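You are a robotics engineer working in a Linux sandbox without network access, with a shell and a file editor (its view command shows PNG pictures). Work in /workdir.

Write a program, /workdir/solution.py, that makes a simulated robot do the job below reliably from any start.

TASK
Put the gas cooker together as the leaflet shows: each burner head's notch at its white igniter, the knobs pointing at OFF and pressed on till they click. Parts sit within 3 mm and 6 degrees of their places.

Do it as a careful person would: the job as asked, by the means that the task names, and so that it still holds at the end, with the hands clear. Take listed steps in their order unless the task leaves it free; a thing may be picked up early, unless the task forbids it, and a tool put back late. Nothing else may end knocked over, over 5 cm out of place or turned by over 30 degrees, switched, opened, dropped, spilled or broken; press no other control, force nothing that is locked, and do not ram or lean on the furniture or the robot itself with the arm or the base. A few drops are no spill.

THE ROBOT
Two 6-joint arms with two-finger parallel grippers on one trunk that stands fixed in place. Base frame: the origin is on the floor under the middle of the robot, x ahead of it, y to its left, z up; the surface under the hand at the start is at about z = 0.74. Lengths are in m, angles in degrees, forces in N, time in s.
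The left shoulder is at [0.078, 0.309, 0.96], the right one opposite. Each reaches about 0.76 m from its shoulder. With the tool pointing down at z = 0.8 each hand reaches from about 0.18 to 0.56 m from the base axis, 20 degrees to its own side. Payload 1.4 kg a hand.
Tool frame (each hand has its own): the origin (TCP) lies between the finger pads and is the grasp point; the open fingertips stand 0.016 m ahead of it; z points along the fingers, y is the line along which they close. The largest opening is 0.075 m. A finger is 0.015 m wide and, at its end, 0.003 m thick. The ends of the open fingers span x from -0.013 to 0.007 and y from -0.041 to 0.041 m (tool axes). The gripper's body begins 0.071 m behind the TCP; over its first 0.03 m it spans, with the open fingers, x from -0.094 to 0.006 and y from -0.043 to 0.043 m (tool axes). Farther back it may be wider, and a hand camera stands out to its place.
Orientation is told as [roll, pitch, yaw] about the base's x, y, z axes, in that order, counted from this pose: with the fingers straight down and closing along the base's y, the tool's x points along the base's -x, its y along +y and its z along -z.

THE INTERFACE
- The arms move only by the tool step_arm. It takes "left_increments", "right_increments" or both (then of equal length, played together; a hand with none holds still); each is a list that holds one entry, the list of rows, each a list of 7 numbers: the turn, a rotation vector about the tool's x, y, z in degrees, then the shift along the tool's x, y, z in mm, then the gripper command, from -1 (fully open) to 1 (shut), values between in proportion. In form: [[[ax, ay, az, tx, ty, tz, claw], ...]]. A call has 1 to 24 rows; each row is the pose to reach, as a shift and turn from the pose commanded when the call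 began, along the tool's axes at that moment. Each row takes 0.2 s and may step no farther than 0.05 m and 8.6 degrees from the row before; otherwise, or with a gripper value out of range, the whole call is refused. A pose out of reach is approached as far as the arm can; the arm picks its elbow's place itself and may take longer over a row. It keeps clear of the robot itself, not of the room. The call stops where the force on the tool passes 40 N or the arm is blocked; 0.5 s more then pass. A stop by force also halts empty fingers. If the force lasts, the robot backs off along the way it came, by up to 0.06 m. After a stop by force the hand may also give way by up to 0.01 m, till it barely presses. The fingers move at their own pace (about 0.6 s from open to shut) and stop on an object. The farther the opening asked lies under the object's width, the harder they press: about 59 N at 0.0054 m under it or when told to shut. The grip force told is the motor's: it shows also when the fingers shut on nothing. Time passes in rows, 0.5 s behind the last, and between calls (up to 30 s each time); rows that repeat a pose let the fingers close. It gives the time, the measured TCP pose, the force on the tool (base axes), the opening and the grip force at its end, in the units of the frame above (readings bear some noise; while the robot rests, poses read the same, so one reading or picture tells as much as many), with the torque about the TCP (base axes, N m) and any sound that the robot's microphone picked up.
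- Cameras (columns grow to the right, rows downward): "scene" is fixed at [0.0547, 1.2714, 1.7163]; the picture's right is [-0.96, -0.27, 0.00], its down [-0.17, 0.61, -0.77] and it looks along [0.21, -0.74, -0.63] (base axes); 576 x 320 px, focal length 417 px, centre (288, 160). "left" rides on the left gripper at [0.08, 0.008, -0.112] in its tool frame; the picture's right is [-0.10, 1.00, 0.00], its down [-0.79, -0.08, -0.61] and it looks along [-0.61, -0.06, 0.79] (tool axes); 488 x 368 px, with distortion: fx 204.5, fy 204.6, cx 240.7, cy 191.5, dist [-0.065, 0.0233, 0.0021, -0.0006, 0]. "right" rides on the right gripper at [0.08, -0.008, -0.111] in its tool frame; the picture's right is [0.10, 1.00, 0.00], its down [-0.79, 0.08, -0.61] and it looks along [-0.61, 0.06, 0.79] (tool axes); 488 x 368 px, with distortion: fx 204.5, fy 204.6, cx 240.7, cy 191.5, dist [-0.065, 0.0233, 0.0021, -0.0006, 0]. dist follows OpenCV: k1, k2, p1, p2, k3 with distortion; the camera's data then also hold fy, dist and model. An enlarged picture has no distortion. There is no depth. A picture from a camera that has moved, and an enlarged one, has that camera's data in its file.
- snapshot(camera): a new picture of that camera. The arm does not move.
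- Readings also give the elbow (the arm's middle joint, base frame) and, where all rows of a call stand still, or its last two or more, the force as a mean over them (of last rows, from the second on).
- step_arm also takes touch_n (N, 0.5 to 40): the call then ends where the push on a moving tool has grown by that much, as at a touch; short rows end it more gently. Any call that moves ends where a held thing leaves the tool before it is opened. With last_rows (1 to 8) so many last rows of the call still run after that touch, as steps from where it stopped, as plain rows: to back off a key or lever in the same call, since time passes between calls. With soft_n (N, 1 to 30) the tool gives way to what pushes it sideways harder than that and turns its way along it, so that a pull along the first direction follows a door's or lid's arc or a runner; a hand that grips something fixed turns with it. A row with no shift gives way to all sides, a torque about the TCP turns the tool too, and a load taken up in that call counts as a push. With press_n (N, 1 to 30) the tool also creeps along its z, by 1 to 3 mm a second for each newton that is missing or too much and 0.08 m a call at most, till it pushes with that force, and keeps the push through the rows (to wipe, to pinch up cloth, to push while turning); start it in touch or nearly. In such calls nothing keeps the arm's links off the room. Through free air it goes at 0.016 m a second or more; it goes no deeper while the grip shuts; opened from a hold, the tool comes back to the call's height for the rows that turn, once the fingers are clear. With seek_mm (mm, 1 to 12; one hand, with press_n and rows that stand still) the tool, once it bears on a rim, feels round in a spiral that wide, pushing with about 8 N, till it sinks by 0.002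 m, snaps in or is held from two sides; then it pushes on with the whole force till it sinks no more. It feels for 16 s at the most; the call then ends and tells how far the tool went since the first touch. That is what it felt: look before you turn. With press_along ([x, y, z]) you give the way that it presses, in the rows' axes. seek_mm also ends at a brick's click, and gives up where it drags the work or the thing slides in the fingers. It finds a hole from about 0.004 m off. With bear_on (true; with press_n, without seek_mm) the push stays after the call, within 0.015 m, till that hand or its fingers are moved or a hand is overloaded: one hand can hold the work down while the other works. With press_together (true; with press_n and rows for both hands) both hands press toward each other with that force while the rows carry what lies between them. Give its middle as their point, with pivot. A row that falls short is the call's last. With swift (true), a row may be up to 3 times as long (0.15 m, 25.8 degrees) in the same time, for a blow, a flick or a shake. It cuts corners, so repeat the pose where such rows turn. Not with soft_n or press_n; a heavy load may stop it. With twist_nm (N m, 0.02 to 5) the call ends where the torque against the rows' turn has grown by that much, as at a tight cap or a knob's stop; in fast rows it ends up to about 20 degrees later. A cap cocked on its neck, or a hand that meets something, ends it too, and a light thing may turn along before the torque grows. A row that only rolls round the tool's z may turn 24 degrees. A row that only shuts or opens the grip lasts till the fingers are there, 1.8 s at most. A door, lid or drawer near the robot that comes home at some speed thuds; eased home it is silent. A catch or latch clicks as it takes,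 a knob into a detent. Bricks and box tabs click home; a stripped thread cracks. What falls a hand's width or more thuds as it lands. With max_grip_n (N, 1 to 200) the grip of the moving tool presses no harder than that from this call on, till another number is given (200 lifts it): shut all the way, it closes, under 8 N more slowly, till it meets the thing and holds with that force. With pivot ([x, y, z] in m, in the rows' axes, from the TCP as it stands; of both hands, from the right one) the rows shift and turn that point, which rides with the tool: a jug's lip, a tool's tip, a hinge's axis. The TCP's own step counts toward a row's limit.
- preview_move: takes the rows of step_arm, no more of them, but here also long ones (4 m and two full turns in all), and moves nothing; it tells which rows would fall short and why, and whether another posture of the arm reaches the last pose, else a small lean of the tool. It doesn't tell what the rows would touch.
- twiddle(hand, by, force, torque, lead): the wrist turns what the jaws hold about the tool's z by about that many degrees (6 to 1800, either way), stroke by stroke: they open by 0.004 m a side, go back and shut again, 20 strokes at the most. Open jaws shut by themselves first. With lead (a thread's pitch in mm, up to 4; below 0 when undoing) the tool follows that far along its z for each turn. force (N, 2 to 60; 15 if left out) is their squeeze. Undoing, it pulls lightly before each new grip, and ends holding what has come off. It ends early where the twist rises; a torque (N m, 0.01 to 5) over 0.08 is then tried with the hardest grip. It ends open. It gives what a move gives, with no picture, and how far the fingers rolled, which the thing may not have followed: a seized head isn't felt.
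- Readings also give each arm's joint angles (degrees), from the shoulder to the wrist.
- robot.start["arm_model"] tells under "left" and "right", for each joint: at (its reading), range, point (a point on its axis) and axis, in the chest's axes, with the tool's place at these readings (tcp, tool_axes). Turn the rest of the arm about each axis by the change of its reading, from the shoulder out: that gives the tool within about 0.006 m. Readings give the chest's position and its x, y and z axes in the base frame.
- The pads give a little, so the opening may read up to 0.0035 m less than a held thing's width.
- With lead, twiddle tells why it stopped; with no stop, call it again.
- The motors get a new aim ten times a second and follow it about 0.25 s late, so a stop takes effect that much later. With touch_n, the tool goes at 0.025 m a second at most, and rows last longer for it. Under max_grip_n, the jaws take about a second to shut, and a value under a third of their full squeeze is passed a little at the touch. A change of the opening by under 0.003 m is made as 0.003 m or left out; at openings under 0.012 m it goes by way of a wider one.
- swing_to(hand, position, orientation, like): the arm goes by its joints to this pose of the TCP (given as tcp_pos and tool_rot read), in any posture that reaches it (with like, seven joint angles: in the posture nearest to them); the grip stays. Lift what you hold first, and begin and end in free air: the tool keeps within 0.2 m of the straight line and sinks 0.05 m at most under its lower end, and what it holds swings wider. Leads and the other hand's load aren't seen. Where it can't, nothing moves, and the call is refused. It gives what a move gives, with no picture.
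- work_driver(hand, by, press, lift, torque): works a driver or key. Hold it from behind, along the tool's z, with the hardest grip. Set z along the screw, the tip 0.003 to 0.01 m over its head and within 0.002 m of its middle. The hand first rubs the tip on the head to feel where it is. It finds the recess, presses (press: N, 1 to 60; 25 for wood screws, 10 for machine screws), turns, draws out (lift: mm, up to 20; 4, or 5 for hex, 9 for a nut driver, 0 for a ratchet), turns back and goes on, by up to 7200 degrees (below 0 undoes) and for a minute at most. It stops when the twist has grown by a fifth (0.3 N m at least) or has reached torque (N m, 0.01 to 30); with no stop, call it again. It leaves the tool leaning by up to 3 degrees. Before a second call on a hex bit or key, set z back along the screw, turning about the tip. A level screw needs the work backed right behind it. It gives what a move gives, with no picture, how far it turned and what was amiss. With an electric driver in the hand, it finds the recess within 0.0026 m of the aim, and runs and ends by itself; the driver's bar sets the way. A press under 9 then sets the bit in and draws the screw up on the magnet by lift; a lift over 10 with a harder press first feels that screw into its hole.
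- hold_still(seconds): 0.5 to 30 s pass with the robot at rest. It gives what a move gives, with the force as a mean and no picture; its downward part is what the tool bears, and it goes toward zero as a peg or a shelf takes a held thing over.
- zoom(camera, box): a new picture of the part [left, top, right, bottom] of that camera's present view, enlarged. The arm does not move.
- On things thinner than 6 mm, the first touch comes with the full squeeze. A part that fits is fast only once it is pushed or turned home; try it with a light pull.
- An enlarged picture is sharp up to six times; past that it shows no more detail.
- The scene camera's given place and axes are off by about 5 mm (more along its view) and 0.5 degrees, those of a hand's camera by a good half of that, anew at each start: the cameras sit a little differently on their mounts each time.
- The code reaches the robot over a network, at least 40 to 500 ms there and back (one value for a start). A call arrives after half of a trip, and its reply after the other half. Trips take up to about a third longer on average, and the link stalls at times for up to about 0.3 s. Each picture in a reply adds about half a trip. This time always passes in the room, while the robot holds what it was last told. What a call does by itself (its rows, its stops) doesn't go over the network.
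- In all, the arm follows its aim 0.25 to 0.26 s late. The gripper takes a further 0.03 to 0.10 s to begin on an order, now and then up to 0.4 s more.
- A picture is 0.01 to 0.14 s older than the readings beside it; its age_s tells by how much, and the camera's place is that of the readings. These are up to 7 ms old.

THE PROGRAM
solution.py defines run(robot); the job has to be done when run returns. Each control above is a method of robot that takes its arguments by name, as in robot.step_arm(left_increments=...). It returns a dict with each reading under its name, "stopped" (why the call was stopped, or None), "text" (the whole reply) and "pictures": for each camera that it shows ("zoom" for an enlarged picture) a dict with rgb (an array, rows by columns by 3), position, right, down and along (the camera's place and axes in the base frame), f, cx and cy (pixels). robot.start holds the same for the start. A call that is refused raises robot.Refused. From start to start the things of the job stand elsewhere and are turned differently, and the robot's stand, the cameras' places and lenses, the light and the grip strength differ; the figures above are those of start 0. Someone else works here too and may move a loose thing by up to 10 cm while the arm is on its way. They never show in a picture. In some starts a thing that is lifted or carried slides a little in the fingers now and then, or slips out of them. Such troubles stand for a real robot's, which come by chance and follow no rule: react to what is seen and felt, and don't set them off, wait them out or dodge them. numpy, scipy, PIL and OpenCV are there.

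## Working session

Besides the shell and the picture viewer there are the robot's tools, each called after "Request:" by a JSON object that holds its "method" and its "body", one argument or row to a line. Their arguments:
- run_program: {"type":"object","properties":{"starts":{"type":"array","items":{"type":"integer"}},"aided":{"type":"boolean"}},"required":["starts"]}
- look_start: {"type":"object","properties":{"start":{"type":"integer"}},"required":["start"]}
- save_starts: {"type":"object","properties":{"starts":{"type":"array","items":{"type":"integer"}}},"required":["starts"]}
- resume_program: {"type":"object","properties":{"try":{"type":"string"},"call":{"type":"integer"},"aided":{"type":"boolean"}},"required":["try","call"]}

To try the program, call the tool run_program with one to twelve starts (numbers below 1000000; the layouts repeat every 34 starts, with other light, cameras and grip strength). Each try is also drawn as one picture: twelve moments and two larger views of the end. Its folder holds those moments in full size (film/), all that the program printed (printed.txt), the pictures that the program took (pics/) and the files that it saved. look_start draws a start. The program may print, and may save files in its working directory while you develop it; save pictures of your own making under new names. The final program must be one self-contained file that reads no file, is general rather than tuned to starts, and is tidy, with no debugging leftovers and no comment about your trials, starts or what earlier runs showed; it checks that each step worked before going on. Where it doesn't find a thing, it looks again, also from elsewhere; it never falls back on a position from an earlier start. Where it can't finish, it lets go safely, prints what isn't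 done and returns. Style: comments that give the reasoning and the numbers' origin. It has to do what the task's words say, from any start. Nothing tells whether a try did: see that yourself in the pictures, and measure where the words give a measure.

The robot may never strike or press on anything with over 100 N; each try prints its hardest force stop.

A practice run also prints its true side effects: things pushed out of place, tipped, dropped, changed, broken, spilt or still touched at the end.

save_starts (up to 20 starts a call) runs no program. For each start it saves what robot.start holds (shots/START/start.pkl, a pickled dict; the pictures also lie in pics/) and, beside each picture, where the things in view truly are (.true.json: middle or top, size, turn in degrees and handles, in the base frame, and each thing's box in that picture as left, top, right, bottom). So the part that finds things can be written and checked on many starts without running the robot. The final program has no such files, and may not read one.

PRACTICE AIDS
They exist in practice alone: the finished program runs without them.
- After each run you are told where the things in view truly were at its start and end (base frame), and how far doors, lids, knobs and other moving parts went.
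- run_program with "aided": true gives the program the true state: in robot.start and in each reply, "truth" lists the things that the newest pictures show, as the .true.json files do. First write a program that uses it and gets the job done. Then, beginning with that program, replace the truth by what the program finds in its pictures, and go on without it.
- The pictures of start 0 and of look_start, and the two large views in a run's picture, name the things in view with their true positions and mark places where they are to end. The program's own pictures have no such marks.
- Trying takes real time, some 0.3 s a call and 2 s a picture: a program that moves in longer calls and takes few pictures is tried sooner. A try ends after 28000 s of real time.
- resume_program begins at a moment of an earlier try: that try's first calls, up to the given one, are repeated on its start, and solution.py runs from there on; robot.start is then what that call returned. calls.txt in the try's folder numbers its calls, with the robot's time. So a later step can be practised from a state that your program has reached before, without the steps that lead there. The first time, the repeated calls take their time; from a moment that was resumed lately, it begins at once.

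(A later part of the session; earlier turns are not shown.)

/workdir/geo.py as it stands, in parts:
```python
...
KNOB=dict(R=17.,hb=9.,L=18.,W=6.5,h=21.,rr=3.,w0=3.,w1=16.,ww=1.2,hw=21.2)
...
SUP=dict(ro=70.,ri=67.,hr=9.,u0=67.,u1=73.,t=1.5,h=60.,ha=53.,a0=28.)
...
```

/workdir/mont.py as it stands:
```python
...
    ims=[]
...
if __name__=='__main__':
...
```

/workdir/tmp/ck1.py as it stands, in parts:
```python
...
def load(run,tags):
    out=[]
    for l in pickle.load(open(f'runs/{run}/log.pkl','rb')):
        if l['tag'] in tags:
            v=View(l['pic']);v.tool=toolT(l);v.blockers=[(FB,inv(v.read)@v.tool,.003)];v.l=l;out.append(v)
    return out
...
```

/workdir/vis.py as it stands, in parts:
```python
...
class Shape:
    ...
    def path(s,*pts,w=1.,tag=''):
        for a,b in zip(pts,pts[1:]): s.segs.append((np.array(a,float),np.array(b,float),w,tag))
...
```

```bash
cd /workdir; cat vis.py; cat geo.py; cat tmp/ck1.py
```

```text
import cv2
import numpy as np
from kin import *
cv2.setNumThreads(1)
def inv(T):
    R=T[:3,:3].T;return T_(R,-R@T[:3,3])
def app(T,X): return np.asarray(X,float)@T[:3,:3].T+T[:3,3]
def expo(x): return T_(rv(x[3:]),x[:3])
def logt(T): return np.r_[T[:3,3],Rot.from_matrix(T[:3,:3]).as_rotvec()]
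def hull(points):
    from scipy.spatial import ConvexHull
    return np.unique(np.round(ConvexHull(points).equations,7),axis=0)
class Shape:
    def __init__(s):
        s.arcs=[];s.segs=[];s.sils=[];s.tubes=[];s.hulls=[]
    def arc(s,r,z,c=(0,0),span=(0,2*np.pi),w=1.,tag=''): s.arcs.append((c[0],c[1],z,r,span[0],span[1],w,tag))
    def path(s,*pts,w=1.,tag=''):
        for a,b in zip(pts,pts[1:]): s.segs.append((np.array(a,float),np.array(b,float),w,tag))
    def tube(s,r,z0,z1,c=(0,0),bore=0.,w=1.,tag=''):
        s.tubes.append((c[0],c[1],bore,r,z0,z1))
        if w: s.sils.append((c[0],c[1],r,z0,z1,w,tag))
    def box(s,lo,hi,turn=0.):
        P=np.array([[x,y,z] for x in(lo[0],hi[0]) for y in(lo[1],hi[1]) for z in(lo[2],hi[2])])
        s.hulls.append(hull(P@Rz(turn).T))
    def sample(s,eye,step,counts=None):
        X=[];D=[];W=[];G=[];cn=[]
        def num(L):
            n=counts[len(cn)] if counts is not None else max(1,int(round(L/step)))
            cn.append(n);return (np.arange(n)+.5)/n
        for cx,cy,z,r,a0,a1,w,tag in s.arcs:
            a=a0+(a1-a0)*num(r*(a1-a0));c,sn=np.cos(a),np.sin(a)
            X.append(np.c_[cx+r*c,cy+r*sn,z+0*a]);D.append(np.c_[-sn,c,0*a]);W+=[w]*len(a);G+=[tag]*len(a)
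        segs=list(s.segs)
        for cx,cy,r,z0,z1,w,tag in s.sils:
            d=np.hypot(eye[0]-cx,eye[1]-cy);b=np.arctan2(eye[1]-cy,eye[0]-cx);h=np.arccos(min(r/d,1))
            for a in(b-h,b+h):
                x,y=cx+r*np.cos(a),cy+r*np.sin(a)
                segs.append((np.array([x,y,z0]),np.array([x,y,z1]),w*(d>r*1.1),tag))
        for a,b,w,tag in segs:
            L=np.linalg.norm(b-a);t=num(L)
            X.append(a+t[:,None]*(b-a));D.append(np.tile((b-a)/L,(len(t),1)));W+=[w]*len(t);G+=[tag]*len(t)
        s.counts=cn
        return np.vstack(X),np.vstack(D),np.array(W,float),np.array(G)
    def hides(s,X,eye,grow=-.0002):
        V=eye-X;hid=np.zeros(len(X),bool)
        vz=np.where(np.abs(V[:,2])<1e-9,1e-9,V[:,2]);vv=(V[:,:2]**2).sum(1)+1e-12
        for cx,cy,ri,ro,z0,z1 in s.tubes:
            ta,tb=(z0-grow-X[:,2])/vz,(z1+grow-X[:,2])/vz
            t0,t1=np.maximum(np.minimum(ta,tb),0),np.minimum(np.maximum(ta,tb),1)
            P=X[:,:2]-[cx,cy]
            rad=lambda t:np.linalg.norm(P+t[:,None]*V[:,:2],axis=1)
            near=rad(np.clip(-(P*V[:,:2]).sum(1)/vv,t0,t1))
            hid|=(t1>t0)&(near<ro+grow)&(np.maximum(rad(t0),rad(t1))>(ri-grow if ri else -1))
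        for E in s.hulls:
            d=X@E[:,:3].T+E[:,3]-grow;v=V@E[:,:3].T;v=np.where(np.abs(v)<1e-12,1e-12,v);t=-d/v
            hid|=np.maximum(np.where(v<0,t,0).max(1),0)<np.minimum(np.where(v>0,t,1).min(1),1)
        return hid
def lookup(img,uv):
    m=uv.astype(np.float32)
    return cv2.remap(img,m[...,0],m[...,1],cv2.INTER_LINEAR,borderMode=cv2.BORDER_REPLICATE)
class View:
    def __init__(s,pic):
        s.rgb=pic['rgb'];s.img=cv2.GaussianBlur(s.rgb.astype(np.float32),(0,0),.8)
        s.f=pic['f'];s.fy=pic.get('fy',s.f);s.dist=pic.get('dist')
        half=0 if s.dist is not None else .5
        s.c=np.array([pic['cx'],pic['cy']])-half
        U,_,Vt=np.linalg.svd(np.c_[pic['right'],pic['down'],pic['along']])
        s.read=T_(U@Vt,pic['position']);s.size=np.array(s.rgb.shape[1::-1]);s.blockers=[];s._maps={}
        fine=s.img-cv2.GaussianBlur(s.img,(0,0),1.5)
        s.noise=max(.25,1.5*float(np.median(np.abs(fine))))
    def project(s,X):
        z=np.maximum(X[...,2],1e-3);x,y=X[...,0]/z,X[...,1]/z
        if s.dist is not None:
            k1,k2,p1,p2,_=s.dist;r2=x*x+y*y;k=1+k1*r2+k2*r2*r2
            x,y=x*k+2*p1*x*y+p2*(r2+2*x*x),y*k+p1*(r2+2*y*y)+2*p2*x*y
        return np.stack([s.f*x+s.c[0],s.fy*y+s.c[1]],-1)
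    def inside(s,uv,m=3): return np.all((uv>m)&(uv<s.size-1-m),axis=-1)
    def blocked(s,Xc,others=()):
        b=np.zeros(len(Xc),bool)
        for sh,T,grow in list(s.blockers)+list(others):
            Ti=inv(T);b|=sh.hides(app(Ti,Xc),Ti[:3,3],grow)
        return b
    def normals(s,Xc,Dc):
        uv=s.project(Xc);t=s.project(Xc+1e-4*Dc)-uv;L=np.linalg.norm(t,axis=-1,keepdims=True)+1e-12
        t=t/L;return uv,np.stack([-t[...,1],t[...,0]],-1),L[...,0]*1e4*Xc[...,2]/s.f
    def visible(s,shape,T,px=4,others=(),clip=True,step=None):
        eye=inv(T)[:3,3]
        X,D,W,G=shape.sample(eye,step or px*np.linalg.norm(eye)/s.f)
        Xc=app(T,X);uv,n,L=s.normals(Xc,D@T[:3,:3].T)
        k=(W>0)&(L>.2)
        if clip: k&=s.inside(uv)&(Xc[:,2]>.02)
        k=np.flatnonzero(k);k=k[~shape.hides(X[k],eye)]
        if clip: k=k[~s.blocked(Xc[k],others)]
        s.kept=k
        return X[k],D[k],W[k]*np.minimum(L[k],1),G[k]
    def edges(s,uv,n,reach,sigma):
        K=int(np.ceil(reach))+4;k=np.arange(-K,K+1.);t=np.c_[n[:,1],-n[:,0]]
        P=uv[:,None]+k[None,:,None]*n[:,None]
        a,b,c=(lookup(s.img,P+o*t[:,None]) for o in(-1.5,0,1.5))
        I=(a+b+c)/3;d=np.sqrt(((I[:,2:]-I[:,:-2])**2).mean(2))/2;k=k[1:-1]
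        side=np.sqrt(((a-c)**2).mean(2))[:,1:-1]/3
        m=d[:,3:-3];floor=np.minimum(np.minimum(d[:,:-6],d[:,6:]),np.minimum(d[:,1:-5],d[:,5:-1]))
        ridge=m-floor;lo,hi=d[:,2:-4],d[:,4:-2];k=k[3:-3]
        good=(m>=lo)&(m>hi)&(ridge>1.5*s.noise)&(side[:,3:-3]<.6*m)
        st=good*ridge/(ridge+5*s.noise)
        off=k+np.clip(.5*(lo-hi)/np.minimum(lo-2*m+hi,-1e-6),-.5,.5)
        j=np.argmax(st*np.exp(-.5*(off/sigma)**2),1);i=np.arange(len(j))
        return off[i,j],st[i,j]
    def maps(s,tol):
        if 'thin' not in s._maps:
            gx,gy=(cv2.Sobel(s.img,cv2.CV_32F,*o)/8 for o in((1,0),(0,1)))
            a,b=(gx*gx-gy*gy).mean(2),(2*gx*gy).mean(2)
            ang=.5*np.arctan2(cv2.GaussianBlur(b,(0,0),1),cv2.GaussianBlur(a,(0,0),1));mag=np.hypot(a,b)**.5
            P=np.stack(np.meshgrid(*map(np.arange,s.size)),-1);n=np.stack([np.cos(ang),np.sin(ang)],-1)
            at=lambda o:lookup(mag,P+o*n)
            ridge=mag-np.minimum(np.minimum(at(-3),at(3)),np.minimum(at(-2),at(2)))
            s._maps['thin']=((mag>=at(-1))&(mag>=at(1))&(ridge>2*s.noise))*ridge/(np.abs(ridge)+8*s.noise),ang
        if tol not in s._maps:
            st,ang=s._maps['thin'];r=int(round(tol*.7));ker=cv2.getStructuringElement(cv2.MORPH_ELLIPSE,(2*r+1,2*r+1))
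            M=np.array([cv2.GaussianBlur(cv2.dilate((st*np.maximum(np.cos(2*(ang-k*np.pi/12)),0)**4).astype(np.float32),ker),(0,0),tol*.45) for k in range(12)])
            M-=.7*M.mean(0);M[:,[0,-1]]=0;M[:,:,[0,-1]]=0
            s._maps[tol]=M
        return s._maps[tol]
    def scan(s,shape,T,shifts,tol,px=7,others=(),clip=False):
        """edge score of the shape at T moved by each of shifts (camera frame)"""
        X,D,W,_=s.visible(shape,T,px,others,clip)
        if len(X)<6: return np.zeros(len(shifts))
        Xc=app(T,X);_,n,_=s.normals(Xc,D@T[:3,:3].T)
        b=np.round(np.arctan2(n[:,1],n[:,0])*12/np.pi).astype(int)%12
        M=s.maps(tol);out=[]
        for part in np.array_split(shifts,1+len(shifts)*len(X)//300000):
            uv=np.clip(np.rint(s.project((Xc[None]+part[:,None]).astype(np.float32))),0,s.size-1).astype(int)
            out.append(M[b,uv[...,1],uv[...,0]]@W/W.sum())
        return np.concatenate(out)
    def equations(s,X,D,W,T,reach):
        Xc=app(T,X);uv,n,_=s.normals(Xc,D@T[:3,:3].T)
        off,st=s.edges(uv,n,reach,reach*.5)
        g=np.stack([((s.project(Xc+1e-5*e)-uv)*n).sum(1)/1e-5 for e in T[:3,:3].T],1)
        return np.c_[g,np.cross(X,g)],off,st
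def fit(items,T,sd,reaches=(8,6,4,3,2,2),prior=None):
    """items: (view, frame->camera, shape, others). T: the shape's pose in the frame."""
    prior=T if prior is None else prior;Wp=np.diag(1/np.asarray(sd,float)**2)
    for it,reach in enumerate(reaches):
        if it%2==0: S=[v.visible(sh,C@T,4,oth) for v,C,sh,oth in items]
        E=[(*v.equations(X,D,W,C@T,reach),W) for (v,C,_,_),(X,D,W,_) in zip(items,S) if len(X)]
        if not E: return T,0.,Wp,0
        J,off,st,W=(np.concatenate(e) for e in zip(*E))
        x=np.zeros(6);x0=logt(inv(T)@prior);c=max(.5,reach*.25)
        for _ in range(4):
            r=off-J@x;w=W*st/(1+(r/c)**2)**(1 if _==0 else 2)/max(1,reach*.5)**2
            H=J.T@(J*w[:,None])+Wp;x=np.linalg.solve(H,J.T@(w*off)+Wp@x0)
        T=T@expo(x)
    r=off-J@x
    q=float((W*np.minimum(st*2,1)*np.exp(-.5*(r/.8)**2)).sum()/W.sum())
    return T,q,H,W.sum()
def draw(v,shape,T,others=(),scale=2,im=None):
    if im is None: im=cv2.resize(v.rgb[...,::-1],None,fx=scale,fy=scale,interpolation=cv2.INTER_CUBIC)
    X,D,W,_=v.visible(shape,T,4,others)
    if len(X):
        J,off,st=v.equations(X,D,W,T,3)
        for p,o,t in zip(v.project(app(T,X)),off,st):
            q=np.round((p+.5)*scale-.5).astype(int)
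            cv2.rectangle(im,(q[0],q[1]),(q[0]+(scale>1),q[1]+(scale>1)),(0,255,0) if t>0 and abs(o)<1 else (0,0,255),-1)
    return im
from vis import *
mm=1e-3
CK=dict(hx=196.,hx2=196.,hy=124.6,hy2=124.6,bx0=-102.,bx1=102.,by=39.5,rb=34.,hb=4.,rb2=32.,hb2=6.,ro0=20.,ri0=16.4,ro1=16.,ri1=12.4,hc=20.,ig0=28.,ig1=22.,rig=2.25,hig=28.,
 sx0=-46.,sx1=46.,sy=-86.5,rd=11.,hd=3.,rs=2.8,hs=14.5,rst=1.8,t0=22.,t1=33.,tw=4.5,ch=1.5,pin=33.)
def cooker(p):
    p={k:v*mm for k,v in p.items()};s=Shape();hx,hy=p['hx'],p['hy']
    s.path((-hx,-p['hy2'],0),(p['hx2'],-p['hy2'],0),(p['hx2'],hy,0),(-hx,hy,0),(-hx,-p['hy2'],0),w=.4)
    for i in(0,1):
        c=(p[f'bx{i}'],p['by']);ro,ri=p[f'ro{i}'],p[f'ri{i}'];g=(c[0],c[1]-p[f'ig{i}'])
        s.arc(p['rb'],0,c,w=.5);s.arc(p['rb'],p['hb'],c);s.tube(p['rb'],0,p['hb'],c);s.arc(p['rb2'],p['hb2'],c);s.tube(p['rb2'],0,p['hb2'],c,w=0)
        s.arc(ro,p['hb2'],c,w=.5);s.arc(ro,p['hc'],c);s.arc(ri,p['hc'],c);s.arc(ri-p['ch'],p['hc']-p['ch'],c);s.tube(ro,p['hb2'],p['hc'],c,ri);s.tube(ri,0,p['hc']-p['ch'],c,ri-p['ch'],w=0)
        s.tube(p['rig'],p['hb2'],p['hig'],g)
        c=(p[f'sx{i}'],p['sy'])
        s.arc(p['rd'],0,c);s.arc(p['rd'],p['hd'],c);s.tube(p['rd'],0,p['hd'],c,w=0)
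        s.tube(p['rs'],p['hd'],p['hs']-.002,c);s.arc(p['rst'],p['hs'],c)
        a,b,d=(c[0],c[1]+p['t0'],0),(c[0]+p['tw'],c[1]+p['t1'],0),(c[0]-p['tw'],c[1]+p['t1'],0)
        s.path(a,b,d,a)
    return s
TRAY=dict(R=68.,h=14.,t=1.5,r1=63.,r2=54.5,rh=34.8,tf=2.)
def tray(p):
    p={k:v*mm for k,v in p.items()};s=Shape()
    s.arc(p['R'],p['h']);s.arc(p['R'],p['h']-p['t'],w=.5);s.arc(p['r1'],p['h']);s.arc(p['r2'],p['tf']);s.arc(p['rh'],p['tf']);s.arc(p['rh'],0,w=.5)
    s.tube(p['R'],p['h']-p['t'],p['h'],bore=p['r1'],w=0);s.tube(p['r2'],0,p['tf'],bore=p['rh'],w=0);s.tube(p['r1']-.002,.006,.009,bore=p['r1']-.003,w=0)
    return s
HEADS=dict(R=22.5,h=26.,z0=12.,rc=13.6,ch=1.,dp=6.,nw=4.,nr=18.5,rs=10.4)
HEADL=dict(R=28.5,h=26.,z0=12.,rc=19.6,ch=1.,dp=6.,nw=4.,nr=24.5,rs=14.4)
def head(p):
    p={k:v*mm for k,v in p.items()};s=Shape();R,h,w=p['R'],p['h'],p['nw'];a=np.arcsin(w/R);x=R*np.cos(a)
    sp=(-np.pi/2+a,1.5*np.pi-a)
    s.arc(R,h,span=sp);s.arc(R,p['z0'],span=sp,w=.5);s.tube(R,p['z0'],h,bore=p['rc']);s.tube(p['rc'],p['z0'],h-p['ch'],bore=p['rc']-p['ch'],w=0);s.tube(p['rc'],p['z0'],h-p['dp'],w=0)
    s.arc(p['rc'],h);s.arc(p['rc']-p['ch'],h-p['ch']);s.arc(p['rc']-p['ch'],h-p['dp'],w=.5)
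    s.path((-w,-x,h),(-w,-p['nr'],h),(w,-p['nr'],h),(w,-x,h),w=2,tag='key')
    s.tube(p['rs'],.002,p['z0'],w=.5)
    return s
RING=dict(R=28.5,h=15.,z0=5.,rc=12.6,ch=1.)
def ring(p):
    p={k:v*mm for k,v in p.items()};s=Shape();R,h=p['R'],p['h']
    s.arc(R,h);s.arc(R,p['z0'],w=.5);s.tube(R,p['z0'],h,bore=p['rc']);s.tube(p['rc'],0,h-p['ch'],bore=p['rc']-p['ch'],w=0)
    s.arc(p['rc'],h);s.arc(p['rc']-p['ch'],h-p['ch']);s.arc(p['rc']-p['ch'],0,w=.3)
    return s
CAPL=dict(R=29.5,h=11.,z0=5.);CAPS=dict(R=23.5,h=11.,z0=5.)
def cap(p):
    p={k:v*mm for k,v in p.items()};s=Shape();R,h=p['R'],p['h']
    s.arc(R,h);s.arc(R,p['z0']);s.tube(R,p['z0'],h)
    return s
KNOB=dict(R=17.,hb=9.,L=18.,W=6.5,h=21.,rr=3.,w0=3.,w1=16.,ww=1.2,hw=21.2)
def knob(p):
    p={k:v*mm for k,v in p.items()};s=Shape();R,hb,L,W,h,r=(p[k] for k in('R','hb','L','W','h','rr'))
    s.arc(R,hb);s.arc(R,0);s.tube(R,0,hb)
    s.hulls.append(hull([(x*(W-a),y*(L-b),z) for x in(-1,1) for y in(-1,1) for a,b,z in((0,r*.6,hb),(r*.6,0,hb),(0,r*.6,h-r*.6),(r*.6,0,h-r*.6),(r*.6,r*.6,h))]))
    w=p['ww'];z=p['hw'];s.path((-w,p['w0'],z),(-w,p['w1'],z),(w,p['w1'],z),(w,p['w0'],z),(-w,p['w0'],z),w=2,tag='key')
    return s
SUP=dict(ro=70.,ri=67.,hr=9.,u0=67.,u1=73.,t=1.5,h=60.,ha=53.,a0=28.)
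def support(p):
    p={k:v*mm for k,v in p.items()};s=Shape();t,h,ha,u0,u1,a0=(p[k] for k in('t','h','ha','u0','u1','a0'))
    for r in(p['ro'],p['ri']): s.arc(r,0);s.arc(r,p['hr'])
    s.tube(p['ro'],0,p['hr'],bore=p['ri'],w=0)
    for k in range(4):
        Q=Rz(k*np.pi/2);s.box((u0,-t,0),(u1,t,h),k*np.pi/2);s.box((a0,-t,ha),(u1,t,h),k*np.pi/2)
        for y in(-t,t):
            s.path(*[Q@(x,y,z) for x,z in((u1,0),(u1,h),(a0,h),(a0,ha),(u0,ha),(u0,p['hr']))],tag='key')
    return s
import sys; sys.path.insert(0,'/workdir')
from dev import *
from geo import *
from mont import mont
def finger_block(w=.075):
    s=Shape()
    for sg in(-1,1):
        P=[(x,sg*(w/2+y),z) for x,y,z in [(.004,0,.016),(-.006,0,.016),(.004,.004,.016),(-.006,.004,.016),(.009,0,0),(.009,.008,0),(-.016,0,0),(-.016,.008,0),(.008,0,-.07),(.008,.045,-.07),(-.09,0,-.07),(-.09,.045,-.07)]]
        s.hulls.append(hull(P))
    s.box((-.095,-.07,-.11),(.008,.07,-.068))
    return s
FB=finger_block()
def toolT(l,h='left'): return T_(rpy2R(l['read'][h+'_tool_rot']),l['read'][h+'_tcp_pos'])
def load(run,tags):
    out=[]
    for l in pickle.load(open(f'runs/{run}/log.pkl','rb')):
        if l['tag'] in tags:
            v=View(l['pic']);v.tool=toolT(l);v.blockers=[(FB,inv(v.read)@v.tool,.003)];v.l=l;out.append(v)
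    return out
def ckT(l):
    t=l['truth'][0];R=Rz(np.radians(t['yaw']));p=np.array(t['centre'])-R@[.015,0,0];p[2]=.8
    return T_(R,p)
def locate(v,sh,T0,rng=.03,step=.003,dz=(-.012,0,.012),yaws=(-6,-3,0,3,6),tol=5):
    g=np.arange(-rng,rng+1e-9,step);G=np.array([(x,y,z) for x in g for y in g for z in dz])
    c=[]
    for a in yaws:
        T=T0@T_(Rz(np.radians(a)),[0,0,0]);S=G@T0[:3,:3].T
        sc=v.scan(sh,T,S,tol,clip=True);i=np.argmax(sc);T=T.copy();T[:3,3]+=S[i];c.append((sc[i],T))
    c.sort(key=lambda x:-x[0])
    res=[fit([(v,np.eye(4),sh,())],T,[.02]*3+[.08]*3,(14,12,10,8,6,4,3,2,2)) for _,T in c[:3]]
    return max(res,key=lambda r:r[1])
if __name__=='__main__':
    V=load('007_start2',['cal']);sh=cooker(CK);ims=[]
    for v in V:
        t=time.time()
        v.T,q,H,n=locate(v,sh,inv(v.read)@ckT(v.l));print(round(q,2),int(n),round(v.noise,2),round(time.time()-t,2),end=' | ')
        ims.append(draw(v,sh,v.T,scale=1))
    mont(ims[:12],'tmp/m.png',4)
    pickle.dump([v.T for v in V],open('tmp/ckT2.pkl','wb'))
```

View /workdir/start0/pics/000_scene.png

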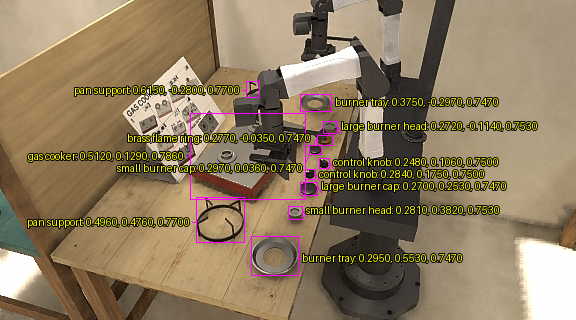

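```bash
cd /workdir; cat tmp/pa.py; cat tmp/ba.py; cat tmp/err.py; cat mont.py; ls start0 start0/pics shots/0 shots/0/pics pics; cat shots/0/pics/*scene.true.json | head -60
```

```text
import sys; sys.path[:0]=['/workdir','/workdir/tmp']
from ba import *
off=np.radians([-.1,-1.7,3.3,-4.7,-.6,.9])
def camtrue(v): return fk('left',ik('left',v.tool)+off)@inv(v.tool)@v.read
def find(v,sh,T0,yaws,rng=.015):
    g=np.arange(-rng,rng+1e-9,.001);S=np.array([(x,y,z) for x in g for y in g for z in(-.006,-.003,0,.003,.006)])@T0[:3,:3].T;c=[]
    for a in yaws:
        T=T0@T_(Rz(np.radians(a)),[0,0,0]);sc=v.scan(sh,T,S,6,clip=True);i=np.argmax(sc);T[:3,3]+=S[i];c.append((sc[i],T))
    c.sort(key=lambda x:-x[0])
    return max([fit([(v,I4,sh,())],T,[.01]*3+[.02,.02,.1],(12,10,8,6,4,3,2,2)) for _,T in c[:3]],key=lambda r:r[1])
A=load('008_start2',['p%d'%i for i in range(12)])
ims=[]
for tags,build,p,fixed,yaws in [(['p1'],tray,TRAY,['R','h'],[0]),(['p7'],head,HEADS,['R','h'],[0,90,180,270]),(['p2'],head,HEADL,['R','h'],[0,90,180,270]),(['p3'],ring,RING,['R','h'],[0]),(['p4'],cap,CAPL,['R','h'],[0]),(['p8'],cap,CAPS,['R','h'],[0]),(['p10','p11'],knob,KNOB,['R','hb'],[0,90,180,270]),(['p5'],support,SUP,['u1','h'],[0,45])]:
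    if len(sys.argv)>1 and build.__name__ not in sys.argv: continue
    GS=groups([v for v in A if v.l['tag'] in tags and v.dist is None]);sh=build(p)
    for g in GS:
        v=g.views[0];t=v.l['P'];P=T_(Rz(np.radians(t['yaw'])),[*t['centre'][:2],.74]);g.T0=inv(camtrue(v))@P
        g.T,q,_,_=find(v,sh,g.T0,yaws);print('%.2f'%q,end=' ')
    print()
    p=bundle(GS,build,p,fixed,[8,8,6,6,5,4,4,3,3,2,2]);sh=build(p)
    for g in GS: x=logt(inv(g.T0)@g.T);print('   ',np.round(x[:3]*1e3,1),np.round(np.degrees(x[3:]),1))
    ims+=[draw(g.views[0],sh,g.T,scale=1) for g in GS[:2 if len(sys.argv)==1 else 8]]
mont(ims,'tmp/m.png',4)
import sys; sys.path[:0]=['/workdir','/workdir/tmp']
from ck1 import *
class G: pass
def groups(V):
    d={}
    for v in V: d.setdefault(v.l['grp'],[]).append(v)
    out=[]
    for vs in d.values():
        g=G();g.views=vs;out.append(g)
    return out
def bundle(GS,build,p,fixed,reaches,sdp=3.,sdT=[.02]*3+[.1]*3):
    free=[k for k in p if k not in fixed];p=dict(p);n=len(free)
    for reach in reaches:
        sh=build(p);shs=[build({**p,k:p[k]+.01}) for k in free];E=[]
        for g in GS:
            rows=[]
            for v in g.views:
                eye=inv(g.T)[:3,3];X,D,W,_=v.visible(sh,g.T,3);k=v.kept;cn=sh.counts
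                if len(X)<3: continue
                J,off,st=v.equations(X,D,W,g.T,max(2,reach*min(1,v.f/900)))
                Jp=np.stack([((s.sample(eye,0,cn)[0][k]-X)*J[:,:3]).sum(1)/.01 for s in shs],1)
                rows.append((J,Jp,off,W*st))
            E.append([np.concatenate(x) for x in zip(*rows)]+[np.zeros(6)])
        dp=np.zeros(n);c=max(.5,reach*.25)
        for it in range(4):
            A=np.eye(n)/sdp**2;b=np.zeros(n);st=[]
            for J,Jp,off,w0,x in E:
                r=off-J@x-Jp@dp;w=w0/(1+(r/c)**2)**(1 if it==0 else 2)
                H=J.T@(J*w[:,None])+np.diag(1/np.array(sdT)**2);B=J.T@(Jp*w[:,None]);g=J.T@(w*off);Hi=np.linalg.inv(H)
                A+=Jp.T@(Jp*w[:,None])-B.T@Hi@B;b+=Jp.T@(w*off)-B.T@Hi@g;st.append((Hi,B,g))
            dp=np.linalg.solve(A,b)
            for e,(Hi,B,g) in zip(E,st): e[4]=Hi@(g-B@dp)
        for k,d in zip(free,dp): p[k]+=d
        for v,e in zip(GS,E): v.T=v.T@expo(e[4])
    print(', '.join('%s=%.2f'%(k,p[k]) for k in p))
    return p
I4=np.eye(4)
if __name__=='__main__':
    GS=groups(load('008_start2',['ck']));sh=cooker(CK)
    for g in GS:
        v=g.views[-1];g.T,q,_,_=locate(v,sh,inv(v.read)@ckT(v.l))
        g.T,q2,_,_=fit([(u,I4,sh,()) for u in g.views],g.T,[.02]*3+[.1]*3,(10,8,6,4,3,2));print('%.2f %.2f'%(q,q2),end=' | ')
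    p=bundle(GS,cooker,CK,['hx','top'],[6,6,5,5,4,4,3,3,3,2,2,2])
    sh=cooker(p)
    pickle.dump((p,[g.T for g in GS]),open('tmp/ckp.pkl','wb'))
    ims=[draw(v,sh,g.T,scale=1) for g in GS for v in g.views[1:-1]]
    mont(ims[::3][:12],'tmp/m.png',4)
import sys; sys.path[:0]=['/workdir','/workdir/tmp']
from ck1 import *
sh=cooker(CK);out={}
for run in ['007_start2','007_start5','007_start10']:
    V=load(run,['cal']);rows=[]
    for v in V:
        v.T,q,H,n=locate(v,sh,inv(v.read)@ckT(v.l))
        true=ckT(v.l)@inv(v.T);mount=inv(v.tool)@v.read;tt=true@inv(mount)
        a=ik('left',v.tool);b=ik('left',tt)
        rows.append(dict(T=v.T,H=H,q=q,tool=v.tool,mount=mount,ck=ckT(v.l),cmd=v.l['cmd'],read=v.read))
        if run=='007_start2' or len(rows)<8: print('%.2f'%q,np.round(np.degrees(a)),np.round((tt[:3,3]-v.tool[:3,3])*1e3,1),np.round(np.degrees(logt(inv(v.tool)@tt)[3:]),1),None if b is None else np.round(np.degrees(b-a),1))
    out[run]=rows;print(np.mean([r['mount'] for r in rows],0))
pickle.dump(out,open('tmp/err.pkl','wb'))
import sys, cv2, numpy as np
def mont(files, out, cols=3, scale=1.0, label=True):
    ims=[]
    for f in files:
        im=cv2.imread(f) if isinstance(f,str) else f
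        if scale!=1: im=cv2.resize(im,None,fx=scale,fy=scale,interpolation=cv2.INTER_CUBIC if scale>1 else cv2.INTER_AREA)
        im=im.copy()
        if label and isinstance(f,str): cv2.putText(im,f.split('/')[-1][:-4],(3,12),cv2.FONT_HERSHEY_SIMPLEX,0.45,(0,255,255),1)
        ims.append(im)
    h=max(i.shape[0] for i in ims); w=max(i.shape[1] for i in ims)
    rows=(len(ims)+cols-1)//cols
    M=np.zeros((rows*h,cols*w,3),np.uint8)
    for k,im in enumerate(ims):
        r,c=divmod(k,cols); M[r*h:r*h+im.shape[0],c*w:c*w+im.shape[1]]=im
    cv2.imwrite(out,M)
if __name__=='__main__':
    mont(sys.argv[4:],sys.argv[1],int(sys.argv[2]),float(sys.argv[3]))
pics:

shots/0:
pics
start.pkl

shots/0/pics:
000_left.json
000_left.png
000_left.true.json
000_right.json
000_right.png
000_right.true.json
000_scene.json
000_scene.png
000_scene.true.json

start0:
pics

start0/pics:
000_left.json
000_left.png
000_right.json
000_right.png
000_scene.json
000_scene.png
{"time_s": 0.0, "things": [{"name": "gas cooker", "centre": [0.512, 0.129, 0.786], "size": [0.422, 0.25, 0.093], "yaw": -101.0, "tilt": 0, "foot_top_z": [0.74, 0.833], "box": [190, 113, 305, 199]}, {"name": "burner tray", "centre": [0.295, 0.553, 0.747], "size": [0.136, 0.136, 0.014], "yaw": -137.0, "tilt": 0, "foot_top_z": [0.74, 0.754], "box": [251, 236, 298, 275]}, {"name": "large burner head", "centre": [0.272, -0.114, 0.753], "size": [0.057, 0.057, 0.026], "yaw": -117.0, "tilt": 0, "foot_top_z": [0.74, 0.766], "box": [323, 121, 337, 133]}, {"name": "brass flame ring", "centre": [0.277, -0.035, 0.747], "size": [0.058, 0.058, 0.015], "yaw": -90.0, "tilt": 0, "foot_top_z": [0.74, 0.755], "box": [317, 135, 332, 145]}, {"name": "large burner cap", "centre": [0.27, 0.253, 0.747], "size": [0.059, 0.059, 0.014], "yaw": -93.0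, "tilt": 0, "foot_top_z": [0.74, 0.754], "box": [300, 182, 317, 195]}, {"name": "pan support", "centre": [0.496, 0.476, 0.77], "size": [0.146, 0.146, 0.06], "yaw": 101.0, "tilt": 0, "foot_top_z": [0.74, 0.8], "box": [196, 197, 244, 242]}, {"name": "burner tray", "centre": [0.375, -0.297, 0.747], "size": [0.136, 0.136, 0.014], "yaw": -141.0, "tilt": 0, "foot_top_z": [0.74, 0.754], "box": [300, 94, 331, 111]}, {"name": "small burner head", "centre": [0.281, 0.382, 0.753], "size": [0.045, 0.045, 0.026], "yaw": -9.0, "tilt": 0, "foot_top_z": [0.74, 0.766], "box": [288, 206, 302, 219]}, {"name": "small burner cap", "centre": [0.297, 0.036, 0.747], "size": [0.047, 0.047, 0.014], "yaw": -89.0, "tilt": 0, "foot_top_z": [0.74, 0.754], "box": [309, 145, 321, 154]}, {"name": "pan support", "centre": [0.615, -0.28, 0.77], "size": [0.146, 0.146, 0.06], "yaw": -69.0, "tilt": 0, "foot_top_z": [0.74, 0.8], "box": [246, 81, 259, 97]}, {"name": "control knob", "centre": [0.248, 0.106, 0.75], "size": [0.036, 0.034, 0.021], "yaw": -120.0, "tilt": 0, "foot_top_z": [0.74, 0.761], "box": [319, 158, 329, 168]}, {"name": "control knob", "centre": [0.284, 0.175, 0.75], "size": [0.036, 0.034, 0.021], "yaw": -53.0, "tilt": 0, "foot_top_z": [0.74, 0.761], "box": [305, 169, 315, 179]}]}
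```

```bash
cd /workdir; cat > tmp/show.py <<'E'
import sys; sys.path[:0]=['/workdir','/workdir/tmp']
import pickle,cv2
from mont import mont
L=pickle.load(open(f'runs/{sys.argv[1]}/log.pkl','rb'))
tags=sys.argv[2].split(',');n=int(sys.argv[3]) if len(sys.argv)>3 else 12
ims=[l['pic']['rgb'][...,::-1] for l in L if l['tag'] in tags and (len(sys.argv)>4 or 'dist' not in l['pic'])]
print(len(ims));mont(ims[:n],'tmp/m.png',4 if n>6 else 3)
E
python3 tmp/show.py 008_start2 p10,p11,p5 16
```

```text
14
```

View /workdir/tmp/m.png

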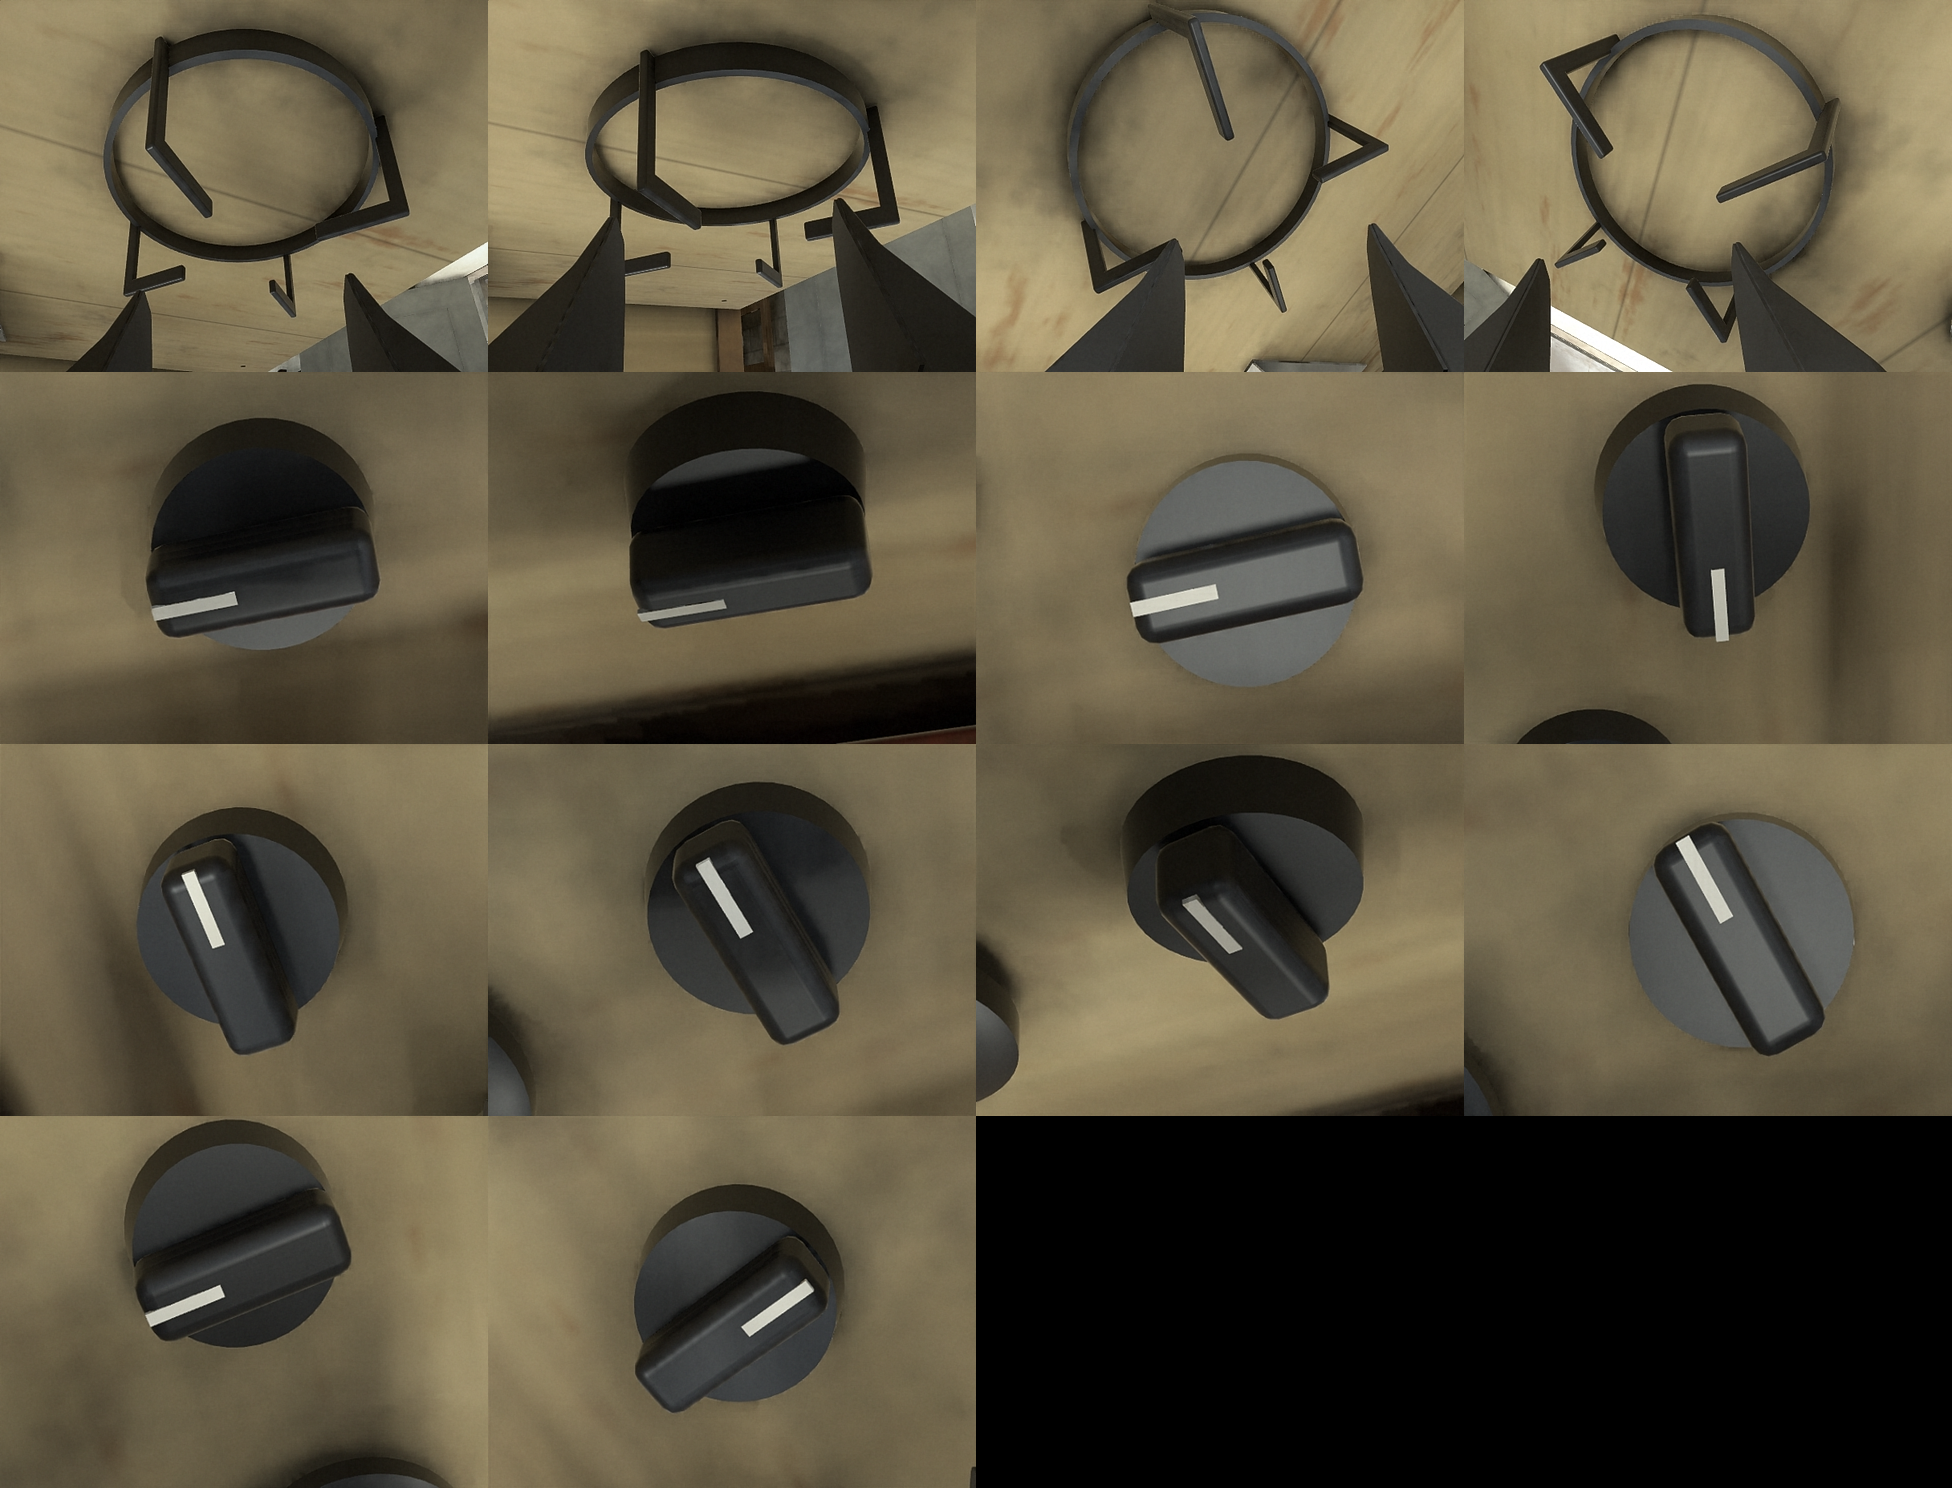

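```bash
cd /workdir; python3 - <<'E'
import re
s=open('geo.py').read()
s=s.replace("HEADS=dict(R=22.5,h=26.,z0=12.,rc=13.6,ch=1.,dp=6.,nw=4.,nr=18.5,rs=10.4)","HEADS=dict(R=22.5,h=26.,z0=13.2,rc=13.85,ch=1.2,dp=7.,nw=4.1,nr=18.1,rs=10.4)")
s=s.replace("HEADL=dict(R=28.5,h=26.,z0=12.,rc=19.6,ch=1.,dp=6.,nw=4.,nr=24.5,rs=14.4)","HEADL=dict(R=28.5,h=26.,z0=13.2,rc=18.8,ch=1.2,dp=7.,nw=4.1,nr=24.1,rs=14.4)")
s=s.replace("KNOB=dict(R=17.,hb=9.,L=18.,W=6.5,h=21.,rr=3.,w0=3.,w1=16.,ww=1.2,hw=21.2)","KNOB=dict(R=17.,hb=10.,L=17.,W=5.5,h=21.,rr=3.,w0=4.,w1=16.,ww=1.1,hw=21.2)")
s=s.replace("SUP=dict(ro=70.,ri=67.,hr=9.,u0=67.,u1=73.,t=1.5,h=60.,ha=53.,a0=28.)","SUP=dict(ro=73.,ri=69.5,hr=10.,u0=70.,u1=77.,t=1.7,h=60.,ha=53.,a0=35.)")
open('geo.py','w').write(s)
s=open('tmp/pa.py').read()
s=s.replace("(['p10','p11'],knob,KNOB,['R','hb'],[0,90,180,270]),(['p5'],support,SUP,['u1','h'],[0,45])","(['p10','p11'],knob,KNOB,['R','h'],[0,90,180,270]),(['p5'],support,SUP,['ro'],[45,40,50])")
s=s.replace("mont(ims,'tmp/m.png',4)","mont(ims[:6],'tmp/m.png',3)")
open('tmp/pa.py','w').write(s)
E
python3 tmp/pa.py support
```

```text
0.39 0.38 0.56 0.57 
ro=73.00, ri=69.62, hr=12.06, u0=71.64, u1=78.01, t=1.55, h=58.82, ha=50.43, a0=37.36
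    [  4.  -10.    5.9] [-0.4 -0.6 45.4]
    [ 1.3 -4.4  4.9] [-0.3 -0.6 45.4]
    [ 3.9 -7.   1.2] [ 0.3 -0.9 45.2]
    [  6.3 -14.1   7.9] [-0.8 -0.3 45.4]
```

View /workdir/tmp/m.png

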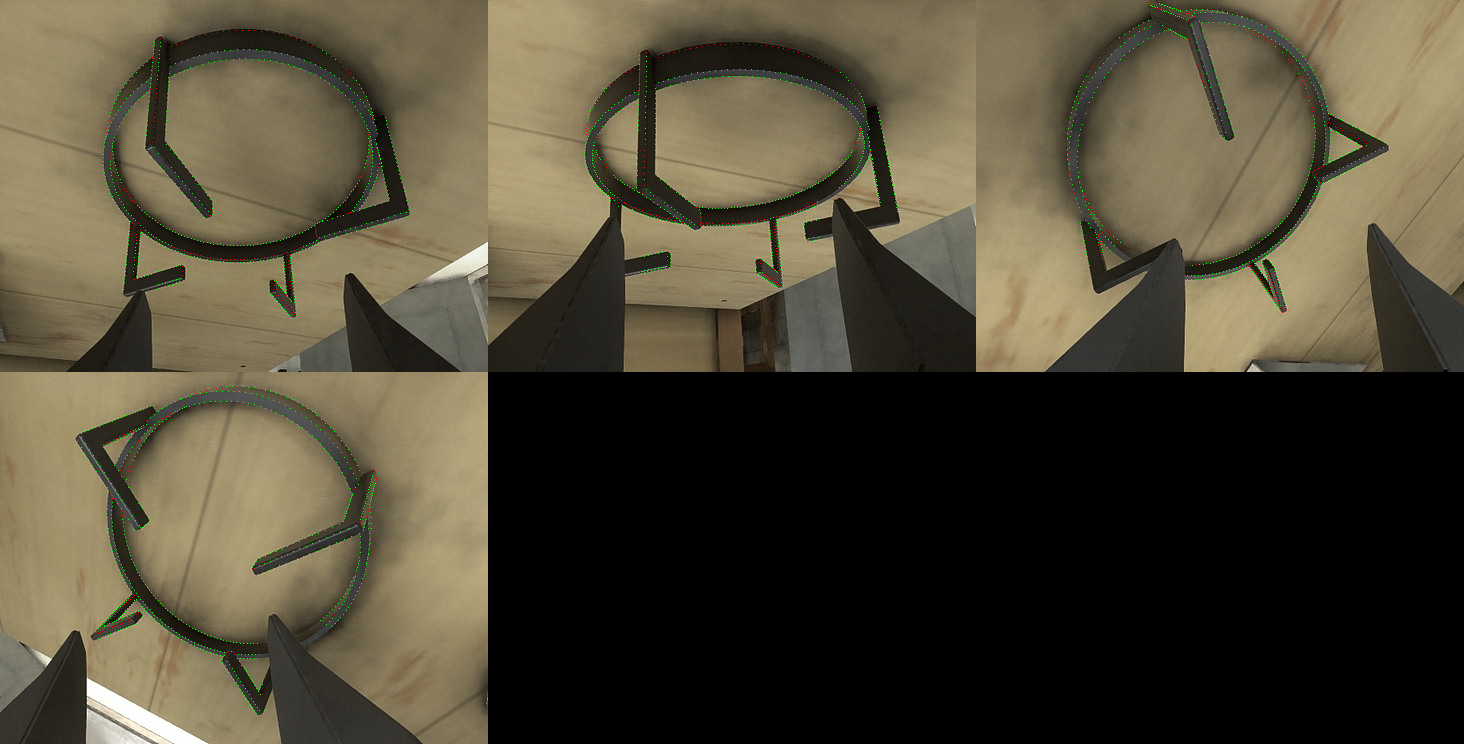

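```bash
cd /workdir; sed -i 's/^SUP=.*/SUP=dict(ro=73.,ri=69.6,hr=12.,u0=71.6,u1=78.,t=1.55,h=59.,ha=50.5,a0=37.4)/' geo.py; python3 tmp/pa.py knob; cp tmp/m.png tmp/m2.png; python3 tmp/pa.py head; python3 mont.py tmp/m.png 1 0.7 tmp/m2.png tmp/m.png
```

```text
0.58 0.65 0.87 0.67 0.55 0.54 0.61 0.88 0.56 0.56 
R=17.00, hb=11.94, L=17.00, W=5.50, h=21.00, rr=3.00, w0=3.90, w1=16.55, ww=1.07, hw=24.08
    [-0.4 -2.9 -3.2] [-0.4 -0.1  0.6]
    [ 0.8 -3.4 -4.3] [-0.7  4.8 -0.6]
    [-3.  -3.6 -0.2] [-0.5 -0.4  0.7]
    [-0.6 -6.9 -4.5] [-0.7  0.2  0.5]
    [-1.8 -1.1 -4.6] [-0.1 -0.   0.8]
    [ 4.4 -0.7 -3.4] [ 0.1 -0.2  0.4]
    [ 5.4  2.1 -4.9] [0.1 0.  0.5]
    [ 4.3 -2.9 -0.1] [ 0.4 -0.3  0.6]
    [ 8.  -2.1 -4.5] [-0.3 -0.4  0.1]
    [ 2.1 -1.4 -4.7] [-0.2  0.4  0.6]
0.94 0.88 0.90 0.90 0.96 
R=22.50, h=26.00, z0=13.28, rc=13.85, ch=1.18, dp=6.85, nw=4.09, nr=18.13, rs=10.40
    [1.5 2.  2.4] [ 0.1 -0.4  0.4]
    [ 1.7  5.5 -0.8] [-0.  -0.3  0.4]
    [ 1.1 -1.2  6.6] [ 0.6 -0.6  0.4]
    [6.7 0.4 1.8] [-0.3 -0.5  0.3]
    [-2.8  0.5  2. ] [-0.1 -0.   0.7]
0.89 0.85 0.92 0.89 
R=28.50, h=26.00, z0=13.23, rc=18.83, ch=1.19, dp=6.86, nw=5.18, nr=24.11, rs=14.40
    [4.8 5.3 5.9] [-0.2  0.4 -0.3]
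    [2.5 9.4 3.4] [-0.6  0.3 -0.2]
    [8.9 7.8 5.2] [-0.6  0.  -0.3]
    [3.7 3.8 5.1] [-0.8  0.5  0. ]
```

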